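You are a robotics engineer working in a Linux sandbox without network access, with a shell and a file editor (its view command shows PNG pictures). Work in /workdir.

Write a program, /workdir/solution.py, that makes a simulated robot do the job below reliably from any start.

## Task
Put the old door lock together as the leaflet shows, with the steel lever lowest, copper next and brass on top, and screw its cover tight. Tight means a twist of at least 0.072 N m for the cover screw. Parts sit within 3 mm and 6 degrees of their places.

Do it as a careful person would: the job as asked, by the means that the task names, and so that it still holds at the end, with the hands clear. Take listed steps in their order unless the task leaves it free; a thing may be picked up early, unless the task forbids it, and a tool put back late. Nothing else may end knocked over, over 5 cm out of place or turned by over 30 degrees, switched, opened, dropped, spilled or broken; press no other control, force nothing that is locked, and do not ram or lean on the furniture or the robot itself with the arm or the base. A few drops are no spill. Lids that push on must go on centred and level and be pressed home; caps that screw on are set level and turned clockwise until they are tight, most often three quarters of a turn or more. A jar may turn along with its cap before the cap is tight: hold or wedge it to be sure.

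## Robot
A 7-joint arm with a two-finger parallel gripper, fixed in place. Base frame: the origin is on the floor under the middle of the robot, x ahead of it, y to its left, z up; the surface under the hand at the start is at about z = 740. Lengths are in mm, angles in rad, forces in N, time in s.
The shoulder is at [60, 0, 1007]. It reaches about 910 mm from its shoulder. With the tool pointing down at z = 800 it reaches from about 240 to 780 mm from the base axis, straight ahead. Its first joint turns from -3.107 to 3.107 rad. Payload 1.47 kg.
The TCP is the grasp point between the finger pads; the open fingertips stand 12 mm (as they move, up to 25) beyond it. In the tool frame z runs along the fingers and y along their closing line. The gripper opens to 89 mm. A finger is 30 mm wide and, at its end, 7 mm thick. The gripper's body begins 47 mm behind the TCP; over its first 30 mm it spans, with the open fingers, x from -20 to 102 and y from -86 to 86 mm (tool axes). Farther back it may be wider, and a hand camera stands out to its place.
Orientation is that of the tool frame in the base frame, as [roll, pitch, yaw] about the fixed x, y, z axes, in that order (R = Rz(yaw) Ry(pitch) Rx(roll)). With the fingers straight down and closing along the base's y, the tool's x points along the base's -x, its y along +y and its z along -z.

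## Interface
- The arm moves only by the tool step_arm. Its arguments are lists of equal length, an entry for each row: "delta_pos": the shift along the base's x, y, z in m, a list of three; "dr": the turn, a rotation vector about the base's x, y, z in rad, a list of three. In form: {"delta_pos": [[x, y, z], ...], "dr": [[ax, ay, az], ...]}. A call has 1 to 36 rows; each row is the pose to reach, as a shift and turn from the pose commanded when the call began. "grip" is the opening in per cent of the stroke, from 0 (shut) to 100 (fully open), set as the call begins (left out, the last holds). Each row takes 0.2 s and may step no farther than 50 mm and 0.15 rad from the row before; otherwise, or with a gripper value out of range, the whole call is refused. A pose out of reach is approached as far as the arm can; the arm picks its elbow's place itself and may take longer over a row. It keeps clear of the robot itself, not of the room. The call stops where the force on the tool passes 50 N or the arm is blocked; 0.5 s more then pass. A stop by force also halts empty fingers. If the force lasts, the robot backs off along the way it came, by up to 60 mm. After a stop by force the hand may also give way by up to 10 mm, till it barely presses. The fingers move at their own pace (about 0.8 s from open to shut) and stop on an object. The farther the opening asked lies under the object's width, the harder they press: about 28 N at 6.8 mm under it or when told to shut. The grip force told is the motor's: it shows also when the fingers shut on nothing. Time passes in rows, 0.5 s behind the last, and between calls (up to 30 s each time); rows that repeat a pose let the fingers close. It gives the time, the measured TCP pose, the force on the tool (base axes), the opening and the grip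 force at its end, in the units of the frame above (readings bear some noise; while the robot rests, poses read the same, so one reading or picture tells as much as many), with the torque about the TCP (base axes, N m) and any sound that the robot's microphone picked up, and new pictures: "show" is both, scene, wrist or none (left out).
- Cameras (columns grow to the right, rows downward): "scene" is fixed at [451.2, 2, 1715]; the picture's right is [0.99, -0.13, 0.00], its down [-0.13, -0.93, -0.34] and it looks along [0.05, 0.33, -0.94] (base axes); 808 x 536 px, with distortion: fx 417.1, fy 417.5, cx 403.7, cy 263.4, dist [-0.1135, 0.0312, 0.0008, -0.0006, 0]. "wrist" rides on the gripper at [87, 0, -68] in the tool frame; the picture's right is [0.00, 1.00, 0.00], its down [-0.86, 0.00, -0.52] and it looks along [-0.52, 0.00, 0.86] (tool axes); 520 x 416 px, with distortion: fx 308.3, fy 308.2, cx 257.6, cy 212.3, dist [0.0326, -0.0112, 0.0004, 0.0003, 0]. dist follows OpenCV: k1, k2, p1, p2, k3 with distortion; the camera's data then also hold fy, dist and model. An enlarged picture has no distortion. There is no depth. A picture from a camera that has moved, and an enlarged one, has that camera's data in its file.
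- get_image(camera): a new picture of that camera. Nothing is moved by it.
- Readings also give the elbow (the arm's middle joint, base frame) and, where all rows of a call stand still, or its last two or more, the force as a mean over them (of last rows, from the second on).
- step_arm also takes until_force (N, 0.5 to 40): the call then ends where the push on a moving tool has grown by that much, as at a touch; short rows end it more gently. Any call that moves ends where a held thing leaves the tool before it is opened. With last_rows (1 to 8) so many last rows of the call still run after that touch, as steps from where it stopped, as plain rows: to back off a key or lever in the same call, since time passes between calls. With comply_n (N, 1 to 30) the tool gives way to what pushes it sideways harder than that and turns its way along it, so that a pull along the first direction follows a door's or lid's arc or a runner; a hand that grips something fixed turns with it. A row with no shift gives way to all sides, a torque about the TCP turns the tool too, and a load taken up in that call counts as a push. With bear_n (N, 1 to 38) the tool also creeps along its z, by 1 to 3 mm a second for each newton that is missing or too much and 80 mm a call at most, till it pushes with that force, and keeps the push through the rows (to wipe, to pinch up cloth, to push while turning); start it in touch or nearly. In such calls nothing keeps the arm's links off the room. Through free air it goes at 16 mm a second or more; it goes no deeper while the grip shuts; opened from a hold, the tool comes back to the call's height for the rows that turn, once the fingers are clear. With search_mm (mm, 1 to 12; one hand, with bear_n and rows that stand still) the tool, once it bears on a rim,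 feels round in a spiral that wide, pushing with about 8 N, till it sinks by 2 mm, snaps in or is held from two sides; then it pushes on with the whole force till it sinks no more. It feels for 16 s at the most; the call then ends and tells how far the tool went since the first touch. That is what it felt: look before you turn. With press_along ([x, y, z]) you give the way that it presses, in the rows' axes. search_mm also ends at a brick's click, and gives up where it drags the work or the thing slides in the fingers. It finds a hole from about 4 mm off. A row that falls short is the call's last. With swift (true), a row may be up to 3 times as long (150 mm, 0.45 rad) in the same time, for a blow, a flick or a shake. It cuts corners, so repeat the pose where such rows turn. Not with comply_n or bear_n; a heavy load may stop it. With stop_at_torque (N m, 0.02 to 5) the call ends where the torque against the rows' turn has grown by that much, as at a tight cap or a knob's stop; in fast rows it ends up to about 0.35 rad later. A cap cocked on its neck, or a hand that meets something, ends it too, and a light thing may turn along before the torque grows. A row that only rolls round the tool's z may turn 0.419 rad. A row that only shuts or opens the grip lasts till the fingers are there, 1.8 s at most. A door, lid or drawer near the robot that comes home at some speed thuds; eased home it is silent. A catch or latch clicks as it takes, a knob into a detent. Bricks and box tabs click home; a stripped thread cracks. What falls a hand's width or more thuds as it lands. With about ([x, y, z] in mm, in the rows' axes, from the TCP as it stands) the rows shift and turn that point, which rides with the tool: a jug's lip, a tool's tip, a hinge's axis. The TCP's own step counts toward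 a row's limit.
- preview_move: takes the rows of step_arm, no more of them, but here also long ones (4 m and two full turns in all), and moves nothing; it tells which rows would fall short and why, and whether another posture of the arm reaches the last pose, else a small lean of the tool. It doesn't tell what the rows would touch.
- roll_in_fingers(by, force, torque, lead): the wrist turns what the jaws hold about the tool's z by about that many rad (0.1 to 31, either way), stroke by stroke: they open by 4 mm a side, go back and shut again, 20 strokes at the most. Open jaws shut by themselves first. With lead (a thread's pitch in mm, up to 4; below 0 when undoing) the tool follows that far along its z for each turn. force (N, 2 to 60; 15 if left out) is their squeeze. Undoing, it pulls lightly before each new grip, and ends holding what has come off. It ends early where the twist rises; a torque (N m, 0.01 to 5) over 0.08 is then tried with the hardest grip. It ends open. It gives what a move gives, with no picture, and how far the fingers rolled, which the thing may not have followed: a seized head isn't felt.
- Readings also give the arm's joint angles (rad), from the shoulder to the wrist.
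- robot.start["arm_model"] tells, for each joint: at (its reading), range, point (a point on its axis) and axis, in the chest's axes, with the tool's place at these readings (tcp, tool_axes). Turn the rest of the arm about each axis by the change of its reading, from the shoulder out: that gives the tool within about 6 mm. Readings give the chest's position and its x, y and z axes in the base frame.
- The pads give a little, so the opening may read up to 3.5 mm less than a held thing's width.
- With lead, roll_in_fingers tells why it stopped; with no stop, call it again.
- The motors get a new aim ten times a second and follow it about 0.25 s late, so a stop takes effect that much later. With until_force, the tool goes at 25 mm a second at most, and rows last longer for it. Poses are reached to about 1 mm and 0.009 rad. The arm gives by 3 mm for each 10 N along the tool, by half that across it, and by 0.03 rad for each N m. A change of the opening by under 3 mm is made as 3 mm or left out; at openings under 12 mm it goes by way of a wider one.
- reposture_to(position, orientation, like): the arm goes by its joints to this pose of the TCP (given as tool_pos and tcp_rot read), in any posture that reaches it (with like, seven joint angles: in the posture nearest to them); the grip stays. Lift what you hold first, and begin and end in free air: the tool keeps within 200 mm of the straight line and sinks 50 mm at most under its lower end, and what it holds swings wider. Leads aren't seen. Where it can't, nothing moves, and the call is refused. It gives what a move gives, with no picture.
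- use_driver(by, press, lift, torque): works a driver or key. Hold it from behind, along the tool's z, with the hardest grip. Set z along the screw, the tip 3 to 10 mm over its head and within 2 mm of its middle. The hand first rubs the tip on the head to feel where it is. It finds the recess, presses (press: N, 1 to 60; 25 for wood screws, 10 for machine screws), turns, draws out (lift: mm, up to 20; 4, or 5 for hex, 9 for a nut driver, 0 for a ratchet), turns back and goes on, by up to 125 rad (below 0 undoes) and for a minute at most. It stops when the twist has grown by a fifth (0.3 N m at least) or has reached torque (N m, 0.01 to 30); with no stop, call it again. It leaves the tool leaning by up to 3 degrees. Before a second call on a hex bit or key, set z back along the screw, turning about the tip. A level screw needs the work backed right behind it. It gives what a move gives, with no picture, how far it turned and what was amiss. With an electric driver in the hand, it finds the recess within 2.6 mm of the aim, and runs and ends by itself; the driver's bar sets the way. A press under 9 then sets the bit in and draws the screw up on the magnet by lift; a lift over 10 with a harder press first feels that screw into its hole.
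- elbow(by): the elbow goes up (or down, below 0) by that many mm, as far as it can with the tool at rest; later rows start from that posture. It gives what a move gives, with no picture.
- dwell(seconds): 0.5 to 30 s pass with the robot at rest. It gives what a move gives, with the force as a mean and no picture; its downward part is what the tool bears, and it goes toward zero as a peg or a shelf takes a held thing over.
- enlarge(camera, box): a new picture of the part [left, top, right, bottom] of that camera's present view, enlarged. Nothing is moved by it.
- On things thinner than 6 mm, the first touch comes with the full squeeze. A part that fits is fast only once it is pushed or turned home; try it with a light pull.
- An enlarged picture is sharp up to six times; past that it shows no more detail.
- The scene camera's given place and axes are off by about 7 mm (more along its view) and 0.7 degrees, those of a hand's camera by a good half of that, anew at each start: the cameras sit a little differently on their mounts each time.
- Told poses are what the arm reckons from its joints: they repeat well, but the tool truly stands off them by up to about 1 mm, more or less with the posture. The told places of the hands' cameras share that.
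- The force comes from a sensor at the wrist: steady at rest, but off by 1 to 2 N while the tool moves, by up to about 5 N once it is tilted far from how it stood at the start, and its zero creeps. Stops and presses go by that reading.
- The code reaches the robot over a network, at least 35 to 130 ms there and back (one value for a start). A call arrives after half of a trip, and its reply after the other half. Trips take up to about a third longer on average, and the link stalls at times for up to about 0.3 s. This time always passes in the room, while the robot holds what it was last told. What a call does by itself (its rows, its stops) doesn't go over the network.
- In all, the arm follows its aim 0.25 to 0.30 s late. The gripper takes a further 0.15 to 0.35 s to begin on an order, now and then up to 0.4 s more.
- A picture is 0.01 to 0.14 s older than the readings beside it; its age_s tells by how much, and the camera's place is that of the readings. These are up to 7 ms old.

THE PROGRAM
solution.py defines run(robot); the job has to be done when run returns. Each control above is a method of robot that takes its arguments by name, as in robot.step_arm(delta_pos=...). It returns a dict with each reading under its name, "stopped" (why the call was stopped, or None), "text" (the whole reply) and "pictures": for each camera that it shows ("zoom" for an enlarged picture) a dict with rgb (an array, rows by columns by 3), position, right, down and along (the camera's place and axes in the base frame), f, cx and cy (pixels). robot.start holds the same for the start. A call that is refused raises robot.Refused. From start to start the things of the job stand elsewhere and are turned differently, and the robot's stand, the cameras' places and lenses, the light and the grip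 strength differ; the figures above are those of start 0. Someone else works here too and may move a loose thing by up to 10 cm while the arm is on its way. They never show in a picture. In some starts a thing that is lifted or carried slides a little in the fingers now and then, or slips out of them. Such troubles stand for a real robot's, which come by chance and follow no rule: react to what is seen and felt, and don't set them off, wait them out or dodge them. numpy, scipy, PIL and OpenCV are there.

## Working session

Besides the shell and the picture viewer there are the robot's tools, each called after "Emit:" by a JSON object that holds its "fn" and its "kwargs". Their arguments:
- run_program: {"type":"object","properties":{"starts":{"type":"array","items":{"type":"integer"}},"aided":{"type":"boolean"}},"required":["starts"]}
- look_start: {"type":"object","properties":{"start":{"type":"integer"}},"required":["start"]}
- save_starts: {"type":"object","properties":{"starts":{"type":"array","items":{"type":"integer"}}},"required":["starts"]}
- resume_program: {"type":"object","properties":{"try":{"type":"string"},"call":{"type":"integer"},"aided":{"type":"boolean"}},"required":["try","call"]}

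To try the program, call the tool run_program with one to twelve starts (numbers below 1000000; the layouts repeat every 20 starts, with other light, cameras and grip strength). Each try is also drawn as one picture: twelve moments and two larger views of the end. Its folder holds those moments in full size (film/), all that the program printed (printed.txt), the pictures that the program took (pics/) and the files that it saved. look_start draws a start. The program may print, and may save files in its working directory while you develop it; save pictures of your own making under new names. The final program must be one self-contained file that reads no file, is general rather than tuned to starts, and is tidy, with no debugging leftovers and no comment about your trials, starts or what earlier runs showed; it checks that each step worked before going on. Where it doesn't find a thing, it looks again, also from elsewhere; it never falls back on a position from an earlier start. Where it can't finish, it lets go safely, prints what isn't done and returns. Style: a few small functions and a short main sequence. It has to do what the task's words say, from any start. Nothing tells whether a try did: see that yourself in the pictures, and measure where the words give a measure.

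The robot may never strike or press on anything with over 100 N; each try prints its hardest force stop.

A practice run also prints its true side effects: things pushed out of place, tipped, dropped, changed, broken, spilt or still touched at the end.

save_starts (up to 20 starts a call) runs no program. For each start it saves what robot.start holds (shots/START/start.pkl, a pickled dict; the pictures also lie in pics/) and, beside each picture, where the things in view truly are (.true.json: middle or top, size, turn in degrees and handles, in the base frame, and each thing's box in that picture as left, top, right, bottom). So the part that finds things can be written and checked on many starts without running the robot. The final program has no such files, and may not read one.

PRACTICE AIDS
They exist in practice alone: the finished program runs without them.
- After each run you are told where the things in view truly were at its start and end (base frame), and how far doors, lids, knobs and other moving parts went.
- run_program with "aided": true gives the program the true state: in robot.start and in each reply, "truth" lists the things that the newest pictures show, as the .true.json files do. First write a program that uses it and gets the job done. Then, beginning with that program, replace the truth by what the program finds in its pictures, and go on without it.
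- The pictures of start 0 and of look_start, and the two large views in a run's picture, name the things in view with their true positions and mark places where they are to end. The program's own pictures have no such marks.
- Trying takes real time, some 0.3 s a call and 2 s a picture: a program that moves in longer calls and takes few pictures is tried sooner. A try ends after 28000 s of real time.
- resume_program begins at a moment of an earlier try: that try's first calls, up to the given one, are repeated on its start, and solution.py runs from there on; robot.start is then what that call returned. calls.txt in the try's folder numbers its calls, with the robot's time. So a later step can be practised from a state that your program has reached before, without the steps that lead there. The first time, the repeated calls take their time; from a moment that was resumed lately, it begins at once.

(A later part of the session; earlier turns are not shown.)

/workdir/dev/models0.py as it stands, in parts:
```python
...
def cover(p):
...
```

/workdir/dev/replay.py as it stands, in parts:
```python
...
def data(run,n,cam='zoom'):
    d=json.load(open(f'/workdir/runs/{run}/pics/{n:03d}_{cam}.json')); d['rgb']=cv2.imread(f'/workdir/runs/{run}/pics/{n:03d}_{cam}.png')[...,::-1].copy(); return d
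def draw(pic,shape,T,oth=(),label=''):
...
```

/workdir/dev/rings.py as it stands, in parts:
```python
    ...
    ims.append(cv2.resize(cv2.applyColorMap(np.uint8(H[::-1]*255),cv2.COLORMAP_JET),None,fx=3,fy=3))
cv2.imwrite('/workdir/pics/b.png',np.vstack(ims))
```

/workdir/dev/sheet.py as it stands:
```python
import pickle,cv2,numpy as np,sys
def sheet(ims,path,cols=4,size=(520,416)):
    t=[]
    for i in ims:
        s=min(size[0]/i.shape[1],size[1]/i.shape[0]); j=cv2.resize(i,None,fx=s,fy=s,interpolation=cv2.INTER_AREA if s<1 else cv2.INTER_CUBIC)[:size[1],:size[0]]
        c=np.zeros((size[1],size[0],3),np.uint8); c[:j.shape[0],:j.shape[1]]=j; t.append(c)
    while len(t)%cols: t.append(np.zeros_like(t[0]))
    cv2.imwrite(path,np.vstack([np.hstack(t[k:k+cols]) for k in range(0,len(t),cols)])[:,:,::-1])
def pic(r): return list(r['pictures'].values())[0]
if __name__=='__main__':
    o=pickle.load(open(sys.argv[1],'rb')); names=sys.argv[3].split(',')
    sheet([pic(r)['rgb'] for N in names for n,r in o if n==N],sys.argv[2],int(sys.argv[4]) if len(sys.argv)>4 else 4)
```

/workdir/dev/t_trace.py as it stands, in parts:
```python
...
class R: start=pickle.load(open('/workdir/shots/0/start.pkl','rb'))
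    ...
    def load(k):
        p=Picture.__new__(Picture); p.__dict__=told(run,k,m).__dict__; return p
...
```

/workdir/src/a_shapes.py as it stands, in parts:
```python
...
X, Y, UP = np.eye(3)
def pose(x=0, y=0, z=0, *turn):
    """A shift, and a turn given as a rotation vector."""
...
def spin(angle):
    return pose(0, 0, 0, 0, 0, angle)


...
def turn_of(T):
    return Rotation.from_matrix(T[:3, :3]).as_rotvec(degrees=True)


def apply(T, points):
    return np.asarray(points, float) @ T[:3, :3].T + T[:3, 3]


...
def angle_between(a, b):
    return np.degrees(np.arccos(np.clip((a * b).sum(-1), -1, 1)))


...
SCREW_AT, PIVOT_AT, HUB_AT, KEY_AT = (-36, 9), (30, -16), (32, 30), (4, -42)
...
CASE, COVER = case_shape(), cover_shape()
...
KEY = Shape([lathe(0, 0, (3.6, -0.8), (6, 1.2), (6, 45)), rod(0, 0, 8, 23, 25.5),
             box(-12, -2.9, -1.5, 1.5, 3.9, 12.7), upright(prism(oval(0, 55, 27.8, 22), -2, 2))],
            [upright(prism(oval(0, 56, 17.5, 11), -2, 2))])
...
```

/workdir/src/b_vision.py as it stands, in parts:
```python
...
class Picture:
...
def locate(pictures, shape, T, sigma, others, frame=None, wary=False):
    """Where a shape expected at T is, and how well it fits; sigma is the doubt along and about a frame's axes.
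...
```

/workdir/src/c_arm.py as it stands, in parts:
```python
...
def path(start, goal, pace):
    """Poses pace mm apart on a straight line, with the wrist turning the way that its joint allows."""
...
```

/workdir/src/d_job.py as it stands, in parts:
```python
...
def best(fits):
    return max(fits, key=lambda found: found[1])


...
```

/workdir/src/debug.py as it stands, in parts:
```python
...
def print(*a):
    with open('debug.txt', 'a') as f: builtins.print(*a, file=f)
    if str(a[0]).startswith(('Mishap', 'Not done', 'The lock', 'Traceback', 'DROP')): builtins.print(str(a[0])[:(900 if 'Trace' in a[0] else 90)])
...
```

Emit:
{"fn": "run_program", "kwargs": {"starts": [76,77,78,79,80,81,82,83,84,85,86,87]}}

```text
start 76: the program ran to its end; ended at 1175 s after 614 calls; force stops 0; side effects: none; picture: runs/033_start76/film.png
truly, at the start (base frame, mm): latch bolt middle [330.0, 615.0, 747.0], turned -18.0 degrees; dead bolt middle [400.0, 656.0, 748.0], turned -44.0 degrees; spindle hub middle [608.0, 344.0, 750.0], turned -46.0 degrees; steel lever middle [219.0, 481.0, 755.0], turned -45.0 degrees; copper lever middle [258.0, 520.0, 755.0], turned -45.0 degrees; brass lever middle [179.0, 441.0, 755.0], turned -45.0 degrees; lock cover middle [504.0, 155.0, 748.0], turned -28.0 degrees; knob rose middle [696.0, 288.0, 744.0], turned -44.0 degrees; door knob middle [668.0, 194.0, 781.0], turned -45.0 degrees; door key middle [612.0, 251.0, 777.0], turned -45.0 degrees; cover screw middle [566.0, 297.0, 766.0], turned -45.0 degrees; cross screwdriver middle [331.0, 296.0, 755.0], turned 143.0 degrees; leaflet middle [685.0, 572.0, 873.0], turned -47.0 degrees
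truly, at the end (base frame, mm): latch bolt middle [417.0, 432.0, 768.0], turned -45.0 degrees; dead bolt middle [402.0, 381.0, 769.0], turned -46.0 degrees; lock cover middle [428.0, 379.0, 785.0], turned -45.0 degrees; knob rose middle [472.0, 378.0, 785.0], turned -30.0 degrees; door knob middle [472.0, 378.0, 801.0], turned -45.0 degrees; door key middle [401.0, 346.0, 794.0], turned -45.0 degrees; cover screw middle [409.0, 410.0, 774.0], turned 45.0 degrees; cross screwdriver middle [332.0, 297.0, 755.0], turned 123.0 degrees; leaflet middle [685.0, 572.0, 873.0], turned -47.0 degrees
The lock is put together; its screw held 0.25 N m.

start 77: the program ran to its end; ended at 1427 s after 696 calls; force stops 0; side effects: none; picture: runs/033_start77/film.png
truly, at the start (base frame, mm): latch bolt middle [402.0, 679.0, 747.0], turned -68.0 degrees; dead bolt middle [290.0, 592.0, 748.0], turned -30.0 degrees; spindle hub middle [660.0, 352.0, 750.0], turned -26.0 degrees; steel lever middle [238.0, 483.0, 753.0], turned -43.0 degrees; copper lever middle [260.0, 536.0, 755.0], turned -45.0 degrees; brass lever middle [177.0, 455.0, 753.0], turned -44.0 degrees; lock cover middle [520.0, 174.0, 748.0], turned -54.0 degrees; knob rose middle [711.0, 274.0, 744.0], turned -35.0 degrees; door knob middle [668.0, 194.0, 781.0], turned -45.0 degrees; door key middle [612.0, 251.0, 777.0], turned -45.0 degrees; cover screw middle [566.0, 297.0, 766.0], turned -45.0 degrees
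truly, at the end (base frame, mm): latch bolt middle [417.0, 431.0, 768.0], turned -45.0 degrees; dead bolt middle [403.0, 381.0, 769.0], turned -45.0 degrees; lock cover middle [428.0, 378.0, 785.0], turned -45.0 degrees; knob rose middle [472.0, 377.0, 785.0], turned -113.0 degrees; door knob middle [472.0, 377.0, 801.0], turned -45.0 degrees; door key middle [399.0, 347.0, 795.0], turned -45.0 degrees; cover screw middle [409.0, 410.0, 774.0], turned 45.0 degrees; cross screwdriver middle [311.0, 328.0, 755.0], turned 124.0 degrees; leaflet middle [663.0, 543.0, 873.0], turned -46.0 degrees
Mishap with the hub: it is not in the fingers
Mishap with the copper lever: stopped in row 7: the held thing left the tool; the commanded pose is now the measured one
The lock is put together; its screw held 0.17 N m.

start 78: the program ran to its end; ended at 1480 s after 676 calls; force stops 0; side effects: none; picture: runs/033_start78/film.png
truly, at the start (base frame, mm): latch bolt middle [406.0, 601.0, 747.0], turned -16.0 degrees; dead bolt middle [322.0, 563.0, 748.0], turned -38.0 degrees; spindle hub middle [559.0, 425.0, 750.0], turned -64.0 degrees; steel lever middle [235.0, 482.0, 755.0], turned -43.0 degrees; copper lever middle [258.0, 520.0, 755.0], turned -45.0 degrees; brass lever middle [179.0, 441.0, 755.0], turned -45.0 degrees; lock cover middle [534.0, 154.0, 748.0], turned -39.0 degrees; knob rose middle [733.0, 260.0, 744.0], turned -32.0 degrees; door knob middle [668.0, 194.0, 781.0], turned -45.0 degrees; door key middle [612.0, 251.0, 777.0], turned -45.0 degrees; cover screw middle [566.0, 297.0, 766.0], turned -45.0 degrees
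truly, at the end (base frame, mm): latch bolt middle [417.0, 431.0, 768.0], turned -45.0 degrees; dead bolt middle [401.0, 381.0, 769.0], turned -45.0 degrees; lock cover middle [428.0, 379.0, 785.0], turned -45.0 degrees; knob rose middle [472.0, 378.0, 785.0], turned 5.0 degrees; door knob middle [472.0, 378.0, 801.0], turned 46.0 degrees; door key middle [401.0, 346.0, 794.0], turned -45.0 degrees; cover screw middle [409.0, 410.0, 774.0], turned 51.0 degrees; cross screwdriver middle [296.0, 295.0, 755.0], turned 144.0 degrees; leaflet middle [610.0, 642.0, 873.0], turned -51.0 degrees
Mishap with the steel lever: stopped in row 3: the held thing left the tool; the commanded pose is now the measured one
Mishap with the knob: it is not in the fingers
The lock is put together; its screw held 0.18 N m.

start 79: the program ran to its end; ended at 1179 s after 633 calls; force stops 0; side effects: none; picture: runs/033_start79/film.png
truly, at the start (base frame, mm): latch bolt middle [326.0, 672.0, 747.0], turned -15.0 degrees; dead bolt middle [285.0, 596.0, 748.0], turned -46.0 degrees; spindle hub middle [596.0, 439.0, 750.0], turned -71.0 degrees; steel lever middle [219.0, 481.0, 755.0], turned -45.0 degrees; copper lever middle [258.0, 520.0, 755.0], turned -45.0 degrees; brass lever middle [179.0, 441.0, 755.0], turned -45.0 degrees; lock cover middle [503.0, 155.0, 748.0], turned -46.0 degrees; knob rose middle [672.0, 320.0, 744.0], turned -73.0 degrees; door knob middle [668.0, 194.0, 781.0], turned -45.0 degrees; door key middle [612.0, 251.0, 777.0], turned -45.0 degrees; cover screw middle [566.0, 297.0, 766.0], turned -45.0 degrees; cross screwdriver middle [323.0, 323.0, 755.0], turned 130.0 degrees; end post middle [113.0, 714.0, 820.0], turned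 -45.0 degrees; end post middle [159.0, 760.0, 820.0], turned -45.0 degrees
truly, at the end (base frame, mm): latch bolt middle [417.0, 431.0, 768.0], turned -45.0 degrees; dead bolt middle [402.0, 382.0, 769.0], turned -45.0 degrees; lock cover middle [428.0, 378.0, 785.0], turned -45.0 degrees; knob rose middle [472.0, 377.0, 785.0], turned -59.0 degrees; door knob middle [472.0, 377.0, 801.0], turned -45.0 degrees; door key middle [401.0, 346.0, 794.0], turned -45.0 degrees; cover screw middle [409.0, 410.0, 774.0], turned 52.0 degrees; cross screwdriver middle [339.0, 294.0, 755.0], turned 131.0 degrees; leaflet middle [612.0, 638.0, 873.0], turned -40.0 degrees
The lock is put together; its screw held 0.20 N m.

start 80: the program ran to its end; ended at 1227 s after 645 calls; force stops 0; side effects: none; picture: runs/033_start80/film.png
truly, at the start (base frame, mm): latch bolt middle [450.0, 659.0, 747.0], turned -43.0 degrees; dead bolt middle [300.0, 596.0, 748.0], turned -42.0 degrees; spindle hub middle [585.0, 406.0, 750.0], turned -23.0 degrees; steel lever middle [219.0, 481.0, 755.0], turned -45.0 degrees; copper lever middle [258.0, 520.0, 755.0], turned -45.0 degrees; brass lever middle [179.0, 441.0, 755.0], turned -45.0 degrees; lock cover middle [526.0, 131.0, 748.0], turned -48.0 degrees; knob rose middle [656.0, 323.0, 744.0], turned -17.0 degrees; door knob middle [668.0, 194.0, 781.0], turned -45.0 degrees; door key middle [612.0, 251.0, 777.0], turned -45.0 degrees; cover screw middle [566.0, 297.0, 766.0], turned -45.0 degrees; acorn finial middle [21.0, 622.0, 778.0], turned -45.0 degrees; acorn finial middle [64.0, 665.0, 778.0], turned -45.0 degrees; end post middle [113.0, 714.0, 820.0], turned -45.0 degrees; end post middle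 [159.0, 760.0, 820.0], turned -45.0 degrees; cross screwdriver middle [319.0, 300.0, 755.0], turned 136.0 degrees
truly, at the end (base frame, mm): latch bolt middle [416.0, 432.0, 768.0], turned -45.0 degrees; dead bolt middle [402.0, 382.0, 769.0], turned -45.0 degrees; lock cover middle [428.0, 378.0, 785.0], turned -45.0 degrees; knob rose middle [472.0, 376.0, 785.0], turned -9.0 degrees; door knob middle [472.0, 377.0, 801.0], turned -45.0 degrees; door key middle [401.0, 346.0, 794.0], turned -45.0 degrees; cover screw middle [409.0, 410.0, 774.0], turned 34.0 degrees; cross screwdriver middle [319.0, 299.0, 755.0], turned 136.0 degrees; leaflet middle [715.0, 508.0, 873.0], turned -38.0 degrees
Mishap with the hub: it was no longer where it had been seen
Mishap with the latch bolt: stopped in row 6: the held thing left the tool; the commanded pose is now the measured one
The lock is put together; its screw held 0.21 N m.

start 81: the program ran to its end; ended at 1221 s after 623 calls; force stops 0; side effects: none; picture: runs/033_start81/film.png
truly, at the start (base frame, mm): latch bolt middle [347.0, 672.0, 747.0], turned -23.0 degrees; dead bolt middle [318.0, 572.0, 748.0], turned -33.0 degrees; spindle hub middle [612.0, 363.0, 750.0], turned -59.0 degrees; steel lever middle [219.0, 481.0, 755.0], turned -45.0 degrees; copper lever middle [258.0, 520.0, 755.0], turned -45.0 degrees; brass lever middle [179.0, 441.0, 755.0], turned -45.0 degrees; lock cover middle [541.0, 119.0, 748.0], turned -25.0 degrees; knob rose middle [732.0, 298.0, 744.0], turned -35.0 degrees; door knob middle [668.0, 194.0, 781.0], turned -45.0 degrees; door key middle [612.0, 251.0, 777.0], turned -45.0 degrees; cover screw middle [566.0, 297.0, 766.0], turned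 -45.0 degrees; acorn finial middle [21.0, 622.0, 778.0], turned -45.0 degrees; end post middle [113.0, 714.0, 820.0], turned -45.0 degrees; acorn finial middle [64.0, 665.0, 778.0], turned -45.0 degrees; end post middle [159.0, 760.0, 820.0], turned -45.0 degrees
truly, at the end (base frame, mm): latch bolt middle [417.0, 432.0, 768.0], turned -45.0 degrees; dead bolt middle [403.0, 381.0, 769.0], turned -45.0 degrees; lock cover middle [428.0, 378.0, 785.0], turned -45.0 degrees; knob rose middle [471.0, 377.0, 785.0], turned -20.0 degrees; door knob middle [471.0, 377.0, 801.0], turned -44.0 degrees; door key middle [401.0, 346.0, 794.0], turned -45.0 degrees; cover screw middle [409.0, 410.0, 774.0], turned 30.0 degrees; cross screwdriver middle [309.0, 267.0, 755.0], turned 135.0 degrees; leaflet middle [682.0, 599.0, 873.0], turned -55.0 degrees
The lock is put together; its screw held 0.19 N m.

start 82: the program ran to its end; ended at 1631 s after 757 calls; force stops 0; side effects: none; picture: runs/033_start82/film.png
truly, at the start (base frame, mm): latch bolt middle [368.0, 650.0, 747.0], turned -42.0 degrees; dead bolt middle [325.0, 557.0, 748.0], turned -34.0 degrees; spindle hub middle [560.0, 454.0, 750.0], turned -69.0 degrees; steel lever middle [219.0, 481.0, 755.0], turned -45.0 degrees; copper lever middle [258.0, 520.0, 755.0], turned -45.0 degrees; brass lever middle [179.0, 441.0, 755.0], turned -45.0 degrees; lock cover middle [520.0, 124.0, 748.0], turned -62.0 degrees; knob rose middle [742.0, 280.0, 744.0], turned -59.0 degrees; door knob middle [668.0, 194.0, 781.0], turned -45.0 degrees; door key middle [612.0, 251.0, 777.0], turned -45.0 degrees; cover screw middle [566.0, 297.0, 766.0], turned -45.0 degrees; acorn finial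 middle [21.0, 622.0, 778.0], turned -45.0 degrees; acorn finial middle [64.0, 665.0, 778.0], turned -45.0 degrees; end post middle [113.0, 714.0, 820.0], turned -45.0 degrees; cross screwdriver middle [308.0, 296.0, 755.0], turned 147.0 degrees
truly, at the end (base frame, mm): latch bolt middle [417.0, 432.0, 768.0], turned -45.0 degrees; dead bolt middle [402.0, 382.0, 769.0], turned -45.0 degrees; lock cover middle [427.0, 378.0, 785.0], turned -45.0 degrees; knob rose middle [472.0, 377.0, 785.0], turned -30.0 degrees; door knob middle [472.0, 377.0, 801.0], turned -43.0 degrees; door key middle [399.0, 347.0, 795.0], turned -45.0 degrees; cover screw middle [409.0, 410.0, 774.0], turned 62.0 degrees; cross screwdriver middle [308.0, 295.0, 755.0], turned 128.0 degrees; leaflet middle [692.0, 587.0, 873.0], turned -57.0 degrees
Mishap with the key: stopped in row 9: the held thing left the tool; the commanded pose is now the measured one
The lock is put together; its screw held 0.17 N m.

start 83: the program ran to its end; ended at 1487 s after 739 calls; force stops 0; side effects: none; picture: runs/033_start83/film.png
truly, at the start (base frame, mm): latch bolt middle [444.0, 657.0, 747.0], turned -38.0 degrees; dead bolt middle [282.0, 625.0, 748.0], turned -41.0 degrees; spindle hub middle [578.0, 401.0, 750.0], turned -62.0 degrees; steel lever middle [219.0, 481.0, 755.0], turned -45.0 degrees; copper lever middle [263.0, 509.0, 755.0], turned -50.0 degrees; brass lever middle [179.0, 441.0, 755.0], turned -45.0 degrees; lock cover middle [548.0, 129.0, 748.0], turned -42.0 degrees; knob rose middle [706.0, 269.0, 744.0], turned -42.0 degrees; door knob middle [668.0, 194.0, 781.0], turned -45.0 degrees; door key middle [612.0, 251.0, 777.0], turned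 -45.0 degrees; cover screw middle [566.0, 297.0, 766.0], turned -45.0 degrees; cross screwdriver middle [335.0, 298.0, 755.0], turned 127.0 degrees
truly, at the end (base frame, mm): latch bolt middle [417.0, 431.0, 768.0], turned -45.0 degrees; dead bolt middle [403.0, 382.0, 769.0], turned -45.0 degrees; lock cover middle [428.0, 378.0, 785.0], turned -45.0 degrees; knob rose middle [472.0, 377.0, 785.0], turned 23.0 degrees; door knob middle [472.0, 377.0, 801.0], turned -46.0 degrees; door key middle [400.0, 346.0, 794.0], turned -45.0 degrees; cover screw middle [409.0, 410.0, 774.0], turned 58.0 degrees; cross screwdriver middle [340.0, 295.0, 755.0], turned 128.0 degrees; leaflet middle [709.0, 475.0, 873.0], turned -44.0 degrees
Mishap with the hub: it is not in the fingers
Mishap with the rose: it is not in the fingers
Mishap with the rose: stopped in row 11: the held thing left the tool; the commanded pose is now the measured one
The lock is put together; its screw held 0.18 N m.

start 84: the program ran to its end; ended at 1476 s after 694 calls; force stops 0; side effects: none; picture: runs/033_start84/film.png
truly, at the start (base frame, mm): latch bolt middle [693.0, 211.0, 747.0], turned -93.0 degrees; dead bolt middle [636.0, 192.0, 748.0], turned -82.0 degrees; spindle hub middle [698.0, -226.0, 750.0], turned -57.0 degrees; steel lever middle [495.0, 185.0, 755.0], turned -90.0 degrees; copper lever middle [557.0, 185.0, 755.0], turned -89.0 degrees; brass lever middle [438.0, 185.0, 755.0], turned -90.0 degrees; lock cover middle [471.0, -289.0, 748.0], turned -78.0 degrees; knob rose middle [789.0, -243.0, 744.0], turned -80.0 degrees; door knob middle [610.0, -335.0, 781.0], turned -90.0 degrees; door key middle [610.0, -255.0, 777.0], turned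 -90.0 degrees; cover screw middle [610.0, -190.0, 766.0], turned -90.0 degrees; cross screwdriver middle [433.0, -53.0, 755.0], turned 91.0 degrees
truly, at the end (base frame, mm): latch bolt middle [600.0, 11.0, 768.0], turned -90.0 degrees; dead bolt middle [554.0, -15.0, 769.0], turned -90.0 degrees; lock cover middle [570.0, -36.0, 785.0], turned -90.0 degrees; knob rose middle [601.0, -68.0, 785.0], turned -96.0 degrees; door knob middle [601.0, -68.0, 801.0], turned -90.0 degrees; door key middle [528.0, -37.0, 795.0], turned -90.0 degrees; cover screw middle [579.0, 1.0, 774.0], turned -20.0 degrees; cross screwdriver middle [433.0, -53.0, 755.0], turned 92.0 degrees; leaflet middle [836.0, 39.0, 873.0], turned -90.0 degrees
Mishap with the dead bolt: stopped in row 1: the held thing left the tool; the commanded pose is now the measured one
Mishap with the latch bolt: stopped in row 8: the held thing left the tool; the commanded pose is now the measured one
Mishap with the copper lever: the fingers did not shut on it
The lock is put together; its screw held 0.31 N m.

start 85: the program ran to its end; ended at 1122 s after 604 calls; force stops 0; side effects: none; picture: runs/033_start85/film.png
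truly, at the start (base frame, mm): latch bolt middle [329.0, 655.0, 747.0], turned -57.0 degrees; dead bolt middle [313.0, 557.0, 748.0], turned -47.0 degrees; spindle hub middle [684.0, 340.0, 750.0], turned -48.0 degrees; steel lever middle [219.0, 481.0, 755.0], turned -45.0 degrees; copper lever middle [258.0, 520.0, 755.0], turned -45.0 degrees; brass lever middle [179.0, 441.0, 755.0], turned -45.0 degrees; lock cover middle [544.0, 141.0, 748.0], turned -53.0 degrees; knob rose middle [724.0, 237.0, 744.0], turned -53.0 degrees; door knob middle [668.0, 194.0, 781.0], turned -45.0 degrees; door key middle [612.0, 251.0, 777.0], turned -45.0 degrees; cover screw middle [566.0, 297.0, 766.0], turned -45.0 degrees; cross screwdriver middle [300.0, 294.0, 755.0], turned 130.0 degrees
truly, at the end (base frame, mm): latch bolt middle [416.0, 432.0, 768.0], turned -44.0 degrees; dead bolt middle [402.0, 382.0, 769.0], turned -45.0 degrees; lock cover middle [428.0, 377.0, 785.0], turned -45.0 degrees; knob rose middle [472.0, 376.0, 785.0], turned -31.0 degrees; door knob middle [472.0, 377.0, 801.0], turned -45.0 degrees; door key middle [400.0, 346.0, 794.0], turned -46.0 degrees; cover screw middle [409.0, 410.0, 774.0], turned 45.0 degrees; cross screwdriver middle [299.0, 294.0, 755.0], turned 130.0 degrees; leaflet middle [616.0, 636.0, 873.0], turned -33.0 degrees
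The lock is put together; its screw held 0.19 N m.

start 86: the program ran to its end; ended at 1057 s after 564 calls; force stops 0; side effects: none; picture: runs/033_start86/film.png
truly, at the start (base frame, mm): latch bolt middle [402.0, 619.0, 747.0], turned -51.0 degrees; dead bolt middle [318.0, 559.0, 748.0], turned -32.0 degrees; spindle hub middle [598.0, 365.0, 750.0], turned -29.0 degrees; steel lever middle [219.0, 481.0, 755.0], turned -45.0 degrees; copper lever middle [255.0, 532.0, 755.0], turned -45.0 degrees; brass lever middle [179.0, 441.0, 755.0], turned -45.0 degrees; lock cover middle [544.0, 150.0, 748.0], turned -52.0 degrees; knob rose middle [674.0, 333.0, 744.0], turned -58.0 degrees; door knob middle [668.0, 194.0, 781.0], turned -45.0 degrees; door key middle [612.0, 251.0, 777.0], turned -45.0 degrees; cover screw middle [566.0, 297.0, 766.0], turned -45.0 degrees; cross screwdriver middle [335.0, 268.0, 755.0], turned 143.0 degrees; leaflet middle [704.0, 532.0, 873.0], turned -49.0 degrees
truly, at the end (base frame, mm): latch bolt middle [417.0, 432.0, 768.0], turned -45.0 degrees; dead bolt middle [402.0, 382.0, 769.0], turned -45.0 degrees; lock cover middle [428.0, 379.0, 785.0], turned -45.0 degrees; knob rose middle [471.0, 377.0, 785.0], turned 2.0 degrees; door knob middle [471.0, 377.0, 801.0], turned -45.0 degrees; door key middle [401.0, 346.0, 794.0], turned -45.0 degrees; cover screw middle [409.0, 410.0, 774.0], turned 57.0 degrees; cross screwdriver middle [333.0, 268.0, 755.0], turned 143.0 degrees; leaflet middle [704.0, 532.0, 873.0], turned -49.0 degrees
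The lock is put together; its screw held 0.20 N m.

start 87: the program ran to its end; ended at 1103 s after 596 calls; force stops 0; side effects: none; picture: runs/033_start87/film.png
truly, at the start (base frame, mm): latch bolt middle [292.0, 642.0, 747.0], turned -49.0 degrees; dead bolt middle [318.0, 545.0, 748.0], turned -46.0 degrees; spindle hub middle [679.0, 337.0, 750.0], turned -42.0 degrees; steel lever middle [219.0, 481.0, 755.0], turned -45.0 degrees; copper lever middle [258.0, 520.0, 755.0], turned -45.0 degrees; brass lever middle [179.0, 441.0, 755.0], turned -45.0 degrees; lock cover middle [560.0, 147.0, 748.0], turned -45.0 degrees; knob rose middle [734.0, 315.0, 744.0], turned -43.0 degrees; door knob middle [668.0, 194.0, 781.0], turned -45.0 degrees; door key middle [612.0, 251.0, 777.0], turned -45.0 degrees; cover screw middle [566.0, 297.0, 766.0], turned -45.0 degrees; cross screwdriver middle [333.0, 249.0, 755.0], turned 137.0 degrees; end post middle [159.0, 760.0, 820.0], turned -45.0 degrees
truly, at the end (base frame, mm): latch bolt middle [417.0, 432.0, 768.0], turned -45.0 degrees; dead bolt middle [402.0, 382.0, 769.0], turned -45.0 degrees; lock cover middle [428.0, 378.0, 785.0], turned -45.0 degrees; knob rose middle [471.0, 376.0, 785.0], turned -12.0 degrees; door knob middle [472.0, 376.0, 801.0], turned -46.0 degrees; door key middle [400.0, 346.0, 794.0], turned -45.0 degrees; cover screw middle [409.0, 410.0, 774.0], turned 39.0 degrees; cross screwdriver middle [333.0, 250.0, 755.0], turned 139.0 degrees; leaflet middle [593.0, 615.0, 873.0], turned -40.0 degrees
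The lock is put together; its screw held 0.21 N m.
```

```bash
cd /workdir/dev; cat levers.py; cat replay.py; ls ../runs/033_start77 ../runs/033_start77/film; ls ../runs/033_start77/pics | tail -5; tail -5 ../runs/033_start77/calls.txt | cut -c1-200; cat ../runs/033_start77/printed.txt
```

```text
"""levers.py RUN starts : the picture that checked each lever in its seat"""
from show import *
ims=[]
for s in eval('['+sys.argv[2]+']'):
    L=log(f'{sys.argv[1]}_start{s}')
    for name in 'LEVER14','LEVER15','LEVER16':
        e=[e for e in L if e['shape']==name and list(e['sigma'])==[1,1,1,1,1,2]][-1]
        p=pics(e)[0]; im=np.clip(p.rgb*min(3,230/np.percentile(p.rgb,99)),0,255).astype(np.uint8)
        ims.append(cv2.putText(im,f"{s} {name[-2:]} {e['fit']:.2f}",(8,40),0,1.2,(255,255,0),2))
sheet(ims,'/workdir/pics/a.png',6,(320,256))
"""Bench state rebuilt from the saved pictures of a run"""
import sys,json,glob,pickle
sys.path.insert(0,'/workdir/dev')
exec(''.join(open(f'/workdir/src/{f}.py').read() for f in ('a_shapes','b_vision','c_arm','d_job')))
from sheet import sheet
np.set_printoptions(precision=2,suppress=True,linewidth=200)
def data(run,n,cam='zoom'):
    d=json.load(open(f'/workdir/runs/{run}/pics/{n:03d}_{cam}.json')); d['rgb']=cv2.imread(f'/workdir/runs/{run}/pics/{n:03d}_{cam}.png')[...,::-1].copy(); return d
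def draw(pic,shape,T,oth=(),label=''):
    gain=min(3,230/np.percentile(pic.rgb,99))
    im=cv2.resize(np.clip(pic.rgb*gain,0,255).astype(np.uint8),None,fx=2,fy=2,interpolation=cv2.INTER_CUBIC)
    i=pic.outline(shape,T,oth); C=inv(pic.camera)@T
    if len(i):
        w=nearest_edges(pic,shape,i,C,.25)[2]
        for u,k in zip(pic.project(apply(C,shape.points[i])),w): cv2.circle(im,(int(round((u[0]*2+.5)*4)),int(round((u[1]*2+.5)*4))),7,(0,255,0) if k>.3 else (255,0,255),-1,cv2.LINE_AA,2)
    cv2.putText(im,label,(8,34),0,1.1,(255,255,0),2)
    return im
class FakeRobot:
    Refused=KeyError
def make(run,start,cal,rough,table):
    r=FakeRobot(); r.start=pickle.load(open(sorted(glob.glob(f'/workdir/shots/{start%20}/start.pkl'))[0],'rb'))
    r.start['pictures']['wrist']=data(run,0,'wrist')
    b=Bench(r); hand=b.hand; hand.queue=[]; hand.wd=89
    def pic(n,width=None):
        d=data(run,n); p=Picture(d,np.eye(4)); hand.pose=p.camera@inv(hand.told_camera); w=width or hand.wd
        finger=pose(0,w/2,fingertips(w),0,180,0)
        return Picture(d,hand.mount,[(FINGER,hand.pose@spin(s)@finger) for s in (0,180)])
    b.pic=pic
    hand.look=lambda *a,**k: pic(hand.queue.pop(0))
    b.travel=lambda T:None; hand.grip=lambda w:None; hand.wound=lambda:False; hand.go=lambda *a,**k:None; hand.rise=lambda h:True
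    def lower(floor,beyond): return table+FLOOR-(floor[2,3]-fingertips(14))
    hand.lower=lower; hand.queue=list(cal)
    p=pic(cal[0]); rough,f=best(b.sight(b.case,rough@spin(t),[15,15,3,.3,.3,6],[p]) for t in (0,180))
    b.calibrate(rough); print('case',b.case.pose[:3,3],bearing(b.case.pose[:3,0]),f,hand.mount[:3,3],turn_of(hand.mount))
    b.by={t.name:t for t in b.things}
    return b
def seat(b,*names):
    for n in names:
        t=b.by[n]; t.pose=t.base.pose@pose(*t.seat)
../runs/033_start77:
calls.txt
film
film.png
pics
printed.txt
solution.py

../runs/033_start77/film:
00_0s.png
01_51s.png
02_96s.png
03_163s.png
04_239s.png
05_345s.png
06_485s.png
07_669s.png
08_875s.png
09_1081s.png
10_1264s.png
11_1427s.png
739_zoom.png
741_zoom.json
741_zoom.png
753_zoom.json
753_zoom.png
692 1418.4 s step_arm
693 1419.9 s step_arm
694 1422.0 s step_arm
695 1422.1 s enlarge
696 1426.7 s step_arm
Mishap with the hub: it is not in the fingers
Mishap with the copper lever: stopped in row 7: the held thing left the tool; the commanded pose is now the measured one
The lock is put together; its screw held 0.17 N m.
```

View /workdir/runs/033_start77/film.png

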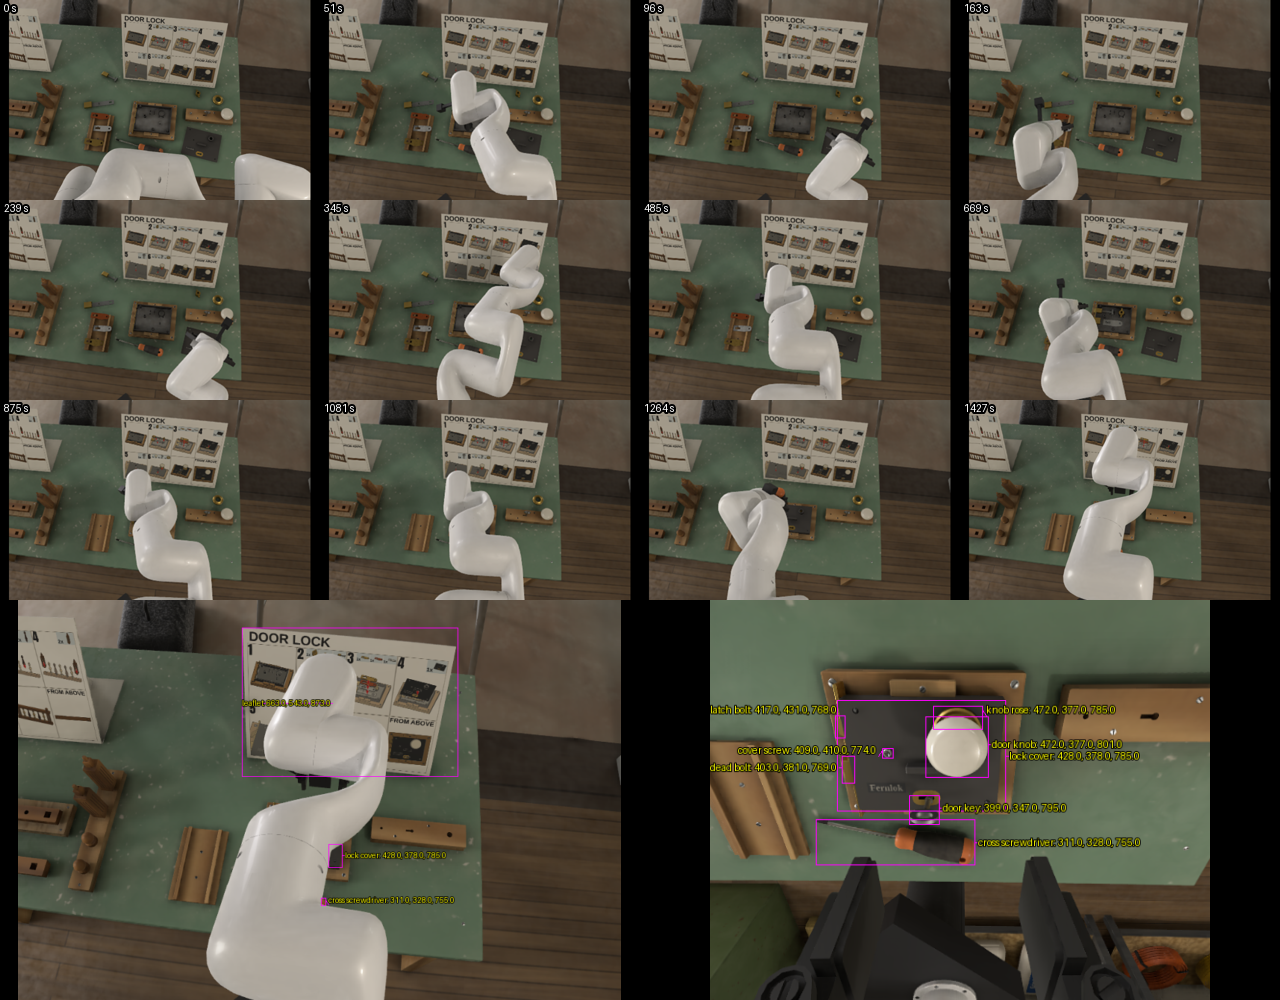

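```bash
cd /workdir/dev; cat > v33.py <<'E'
from replay import *
import os
rows=[]; keys=[]
for s in range(76,88):
    run=f'033_start{s}'
    case=pose(570,-35,761)@spin(-90) if s%20==4 else pose(428,378,761)@spin(-45)
    st=pickle.load(open(f'/workdir/shots/{s%20}/start.pkl','rb')) if False else None
    ns=sorted(int(os.path.basename(f)[:3]) for f in glob.glob(f'/workdir/runs/{run}/pics/*_zoom.json'))
    out=[]
    for n in ns:
        d=json.load(open(f'/workdir/runs/{run}/pics/{n:03d}_zoom.json'))
        out.append((n,apply(inv(case),np.array(d['position'])).round()))
    if s==76:
        print([(n,p.tolist()) for n,p in out[-75:]])
E
PYTHONPATH=. python3 v33.py; grep -n "_AT\b.*=\|^FLOOR\|_AT," ../src/a_shapes.py | head; cat zs.py
```

```text
215:FLOOR = 21  # the case's frame has its origin on its floor, this far over the bench
217:SCREW_AT, PIVOT_AT, HUB_AT, KEY_AT = (-36, 9), (30, -16), (32, 30), (4, -42)
226:    fittings = [rod(*SCREW_AT, 11, 0, 16), lathe(*PIVOT_AT, (6, 0), (6, 13), (3.6, 16)),
227:                rod(*HUB_AT, 27.2, 0, 3.2), rod(*KEY_AT, 12, 0, 2.6), box(0, 3, 22, 38, 0, 6.7),
232:    holes = [rod(*SCREW_AT, 5, 4, 16), rod(*HUB_AT, 22.8, 0, 3.2), rod(*KEY_AT, 7.2, 0, 2.6)]
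251:              lathe(*HUB_AT, (22, 3.2), (22, 13), (20, 15))]
252:    holes = [rod(*HUB_AT, 12, 0, 15), rod(*SCREW_AT, 5.6, 0, 3.2), prism(keyhole(*KEY_AT), 0, 3.5)]
"""zs.py cols RUN:n,n ... : raw pictures of a run"""
import sys,cv2,numpy as np
sys.path.insert(0,'/workdir/dev')
from sheet import sheet
ims=[]
for a in sys.argv[2:]:
    run,ns=a.split(':')
    for n in ns.split(','):
        im=cv2.imread(f'/workdir/runs/{run}/pics/{int(n):03d}_zoom.png')[...,::-1]
        im=np.clip(im*min(3,235/np.percentile(im,99)),0,255).astype(np.uint8).copy()
        cv2.putText(im,f'{run[-2:]}:{n}',(6,22),0,.7,(255,255,0),2); ims.append(im)
cols=int(sys.argv[1]); w=min(1040,2000//cols)
sheet(ims,'/workdir/pics/a.png',cols,(w,w*4//5))Traceback (most recent call last):
  File "/workdir/dev/v33.py", line 1, in <module>
    from replay import *
  File "/workdir/dev/replay.py", line 4, in <module>
    exec(''.join(open(f'/workdir/src/{f}.py').read() for f in ('a_shapes','b_vision','c_arm','d_job')))
    ~~~~^^^^^^^^^^^^^^^^^^^^^^^^^^^^^^^^^^^^^^^^^^^^^^^^^^^^^^^^^^^^^^^^^^^^^^^^^^^^^^^^^^^^^^^^^^^^^^^
  File "<string>", line 13, in <module>
ModuleNotFoundError: No module named 'cv2'
```

```bash
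cd /workdir/dev; which -a python python3; python -c "import cv2; print(cv2.__version__)"; python3 -c "import cv2; print(cv2.__version__)"; echo $PYTHONPATH; PYTHONPATH=.:$PYTHONPATH python3 v33.py
```

```text
/bin/python
/bin/python3
4.12.0
4.12.0
[(167, [-102.0, -15.0, 118.0]), (179, [-103.0, -16.0, 129.0]), (182, [-303.0, 65.0, 118.0]), (184, [-303.0, 65.0, 95.0]), (192, [-303.0, 65.0, 115.0]), (194, [-123.0, 29.0, 118.0]), (195, [-123.0, 29.0, 118.0]), (206, [-122.0, 29.0, 136.0]), (209, [-300.0, -75.0, 120.0]), (211, [-301.0, -74.0, 97.0]), (217, [-300.0, -74.0, 126.0]), (220, [-81.0, -17.0, 116.0]), (221, [-81.0, -17.0, 116.0]), (232, [-81.0, -18.0, 131.0]), (236, [-300.0, -19.0, 120.0]), (238, [-300.0, -19.0, 97.0]), (244, [-301.0, -20.0, 125.0]), (246, [-81.0, -17.0, 113.0]), (247, [-81.0, -17.0, 113.0]), (260, [-82.0, -18.0, 132.0]), (263, [-300.0, -131.0, 120.0]), (265, [-301.0, -131.0, 96.0]), (271, [-301.0, -131.0, 125.0]), (273, [-82.0, -18.0, 114.0]), (274, [-82.0, -18.0, 114.0]), (285, [-81.0, -17.0, 136.0]), (288, [131.0, -134.0, 119.0]), (290, [131.0, -133.0, 96.0]), (297, [131.0, -134.0, 118.0]), (299, [-87.0, -5.0, 128.0]), (300, [-87.0, -5.0, 128.0]), (311, [-87.0, -5.0, 150.0]), (314, [-209.0, 131.0, 280.0]), (316, [-208.0, -70.0, 280.0]), (318, [1.0, -139.0, 280.0]), (320, [241.0, -88.0, 280.0]), (322, [241.0, 131.0, 280.0]), (324, [21.0, 91.0, 280.0]), (328, [239.0, 63.0, 139.0]), (330, [239.0, 63.0, 116.0]), (336, [239.0, 63.0, 142.0]), (338, [-110.0, 51.0, 134.0]), (339, [-110.0, 51.0, 134.0]), (351, [-110.0, 51.0, 152.0]), (354, [-122.0, 3.0, 133.0]), (503, [-121.0, 3.0, 134.0]), (507, [125.0, -106.0, 137.0]), (509, [126.0, -107.0, 112.0]), (519, [126.0, -106.0, 114.0]), (528, [67.0, -141.0, 178.0]), (530, [67.0, -141.0, 155.0]), (539, [66.0, -142.0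, 157.0]), (543, [-91.0, -98.0, 225.0]), (544, [-91.0, -98.0, 225.0]), (550, [-93.0, -98.0, 219.0]), (551, [-93.0, -98.0, 219.0]), (586, [66.0, -141.0, 153.0]), (590, [279.0, 215.0, 112.0]), (592, [279.0, 216.0, 88.0]), (598, [279.0, 215.0, 110.0]), (600, [32.0, 124.0, 130.0]), (601, [32.0, 124.0, 130.0]), (612, [31.0, 124.0, 146.0]), (616, [135.0, 40.0, 173.0]), (618, [134.0, 41.0, 149.0]), (625, [135.0, 41.0, 164.0]), (627, [-82.0, -43.0, 167.0]), (628, [-81.0, -43.0, 167.0]), (639, [-83.0, -43.0, 176.0]), (642, [300.0, 127.0, 176.0]), (644, [300.0, 127.0, 153.0]), (652, [301.0, 128.0, 164.0]), (655, [30.0, 116.0, 180.0]), (656, [30.0, 116.0, 180.0]), (668, [30.0, 117.0, 180.0])]
```

```bash
cd /workdir/dev; cat > v33.py <<'E'
from replay import *
import os
ims=[]; kims=[]
for s in range(76,88):
    run=f'033_start{s}'
    case=pose(570,-35,761)@spin(-90) if s%20==4 else pose(428,378,761)@spin(-45)
    ns=sorted(int(os.path.basename(f)[:3]) for f in glob.glob(f'/workdir/runs/{run}/pics/*_zoom.json'))
    out=[(n,apply(inv(case),np.array(json.load(open(f'/workdir/runs/{run}/pics/{n:03d}_zoom.json'))['position']))) for n in ns]
    lev=[n for k,(n,p) in enumerate(out) if k>2 and norm(p[:2]-[-81.5,-17.5])<7 and 124<p[2]<145 and norm(out[k-1][1][:2]-p[:2])<6 and out[k-1][1][2]<p[2]-8]
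    key=[n for k,(n,p) in enumerate(out) if norm(p[:2]-[-82,-43])<7 and 160<p[2]<190]
    print(s,lev,key)
    for n in lev[-3:]:
        im=data(run,n)['rgb']; im=np.clip(im*min(3,235/np.percentile(im,99)),0,255).astype(np.uint8).copy()
        ims.append(cv2.putText(im,f'{s}:{n}',(8,40),0,1.2,(255,255,0),2))
    d=data(run,key[-1]); p=Picture(d,np.eye(4)); cover=case@pose(0,0,16.5)
    place=cover@pose(*KEY_AT,-16)
    T,f=best(locate([p],KEY,place@pose(0,0,0,a,b,0),[3,3,2,3,3,3],[(COVER,cover)]) for a in (-4,0,4) for b in (-4,0,4))
    print('   key',round(f,2),turn_of(inv(place)@T),'lean',round(angle_between(T[:3,2],UP),1))
    kims.append(draw(p,KEY,T,[(COVER,cover)],str(s)))
sheet(ims,'/workdir/pics/a.png',6,(320,256)); sheet(kims,'/workdir/pics/b.png',4,(480,384))
E
PYTHONPATH=.:$PYTHONPATH python3 v33.py
```

```text
76 [232, 260, 285] [627, 628, 639]
   key 0.66 [ 0.24 -0.03  0.45] lean 0.2
77 [308, 376, 398] [712, 713, 724]
   key 0.48 [-0.87 -2.49 -0.15] lean 2.6
78 [312, 337] [646, 647, 659]
   key 0.75 [-0.26  0.3  -0.18] lean 0.4
79 [275, 301, 326] [647, 648, 660]
   key 0.61 [ 0.17  0.83 -0.58] lean 0.8
80 [287, 312, 337] [657, 658, 670]
   key 0.72 [-0.17  0.18  0.13] lean 0.2
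81 [258, 284, 309] [636, 637, 648]
   key 0.55 [ 0.09 -0.39  0.38] lean 0.4
82 [264, 290, 315] [767, 774, 776, 777, 788]
   key 0.59 [ 0.59 -4.12  0.17] lean 4.2
83 [269, 312, 337] [757, 758, 770]
   key 0.73 [-0.24 -4.59 -0.24] lean 4.6
84 [279, 362, 387] [711, 712, 723]
   key 0.54 [ 0.92 -3.71  0.3 ] lean 3.8
85 [242, 268, 293] [617, 618, 629]
   key 0.73 [-0.11  3.67 -0.48] lean 3.7
86 [210, 236, 262] [576, 577, 588]
   key 0.7 [-0.24  0.18  0.46] lean 0.3
87 [239, 265, 290] [609, 610, 621]
   key 0.61 [ 0.13  1.33 -0.42] lean 1.3
```

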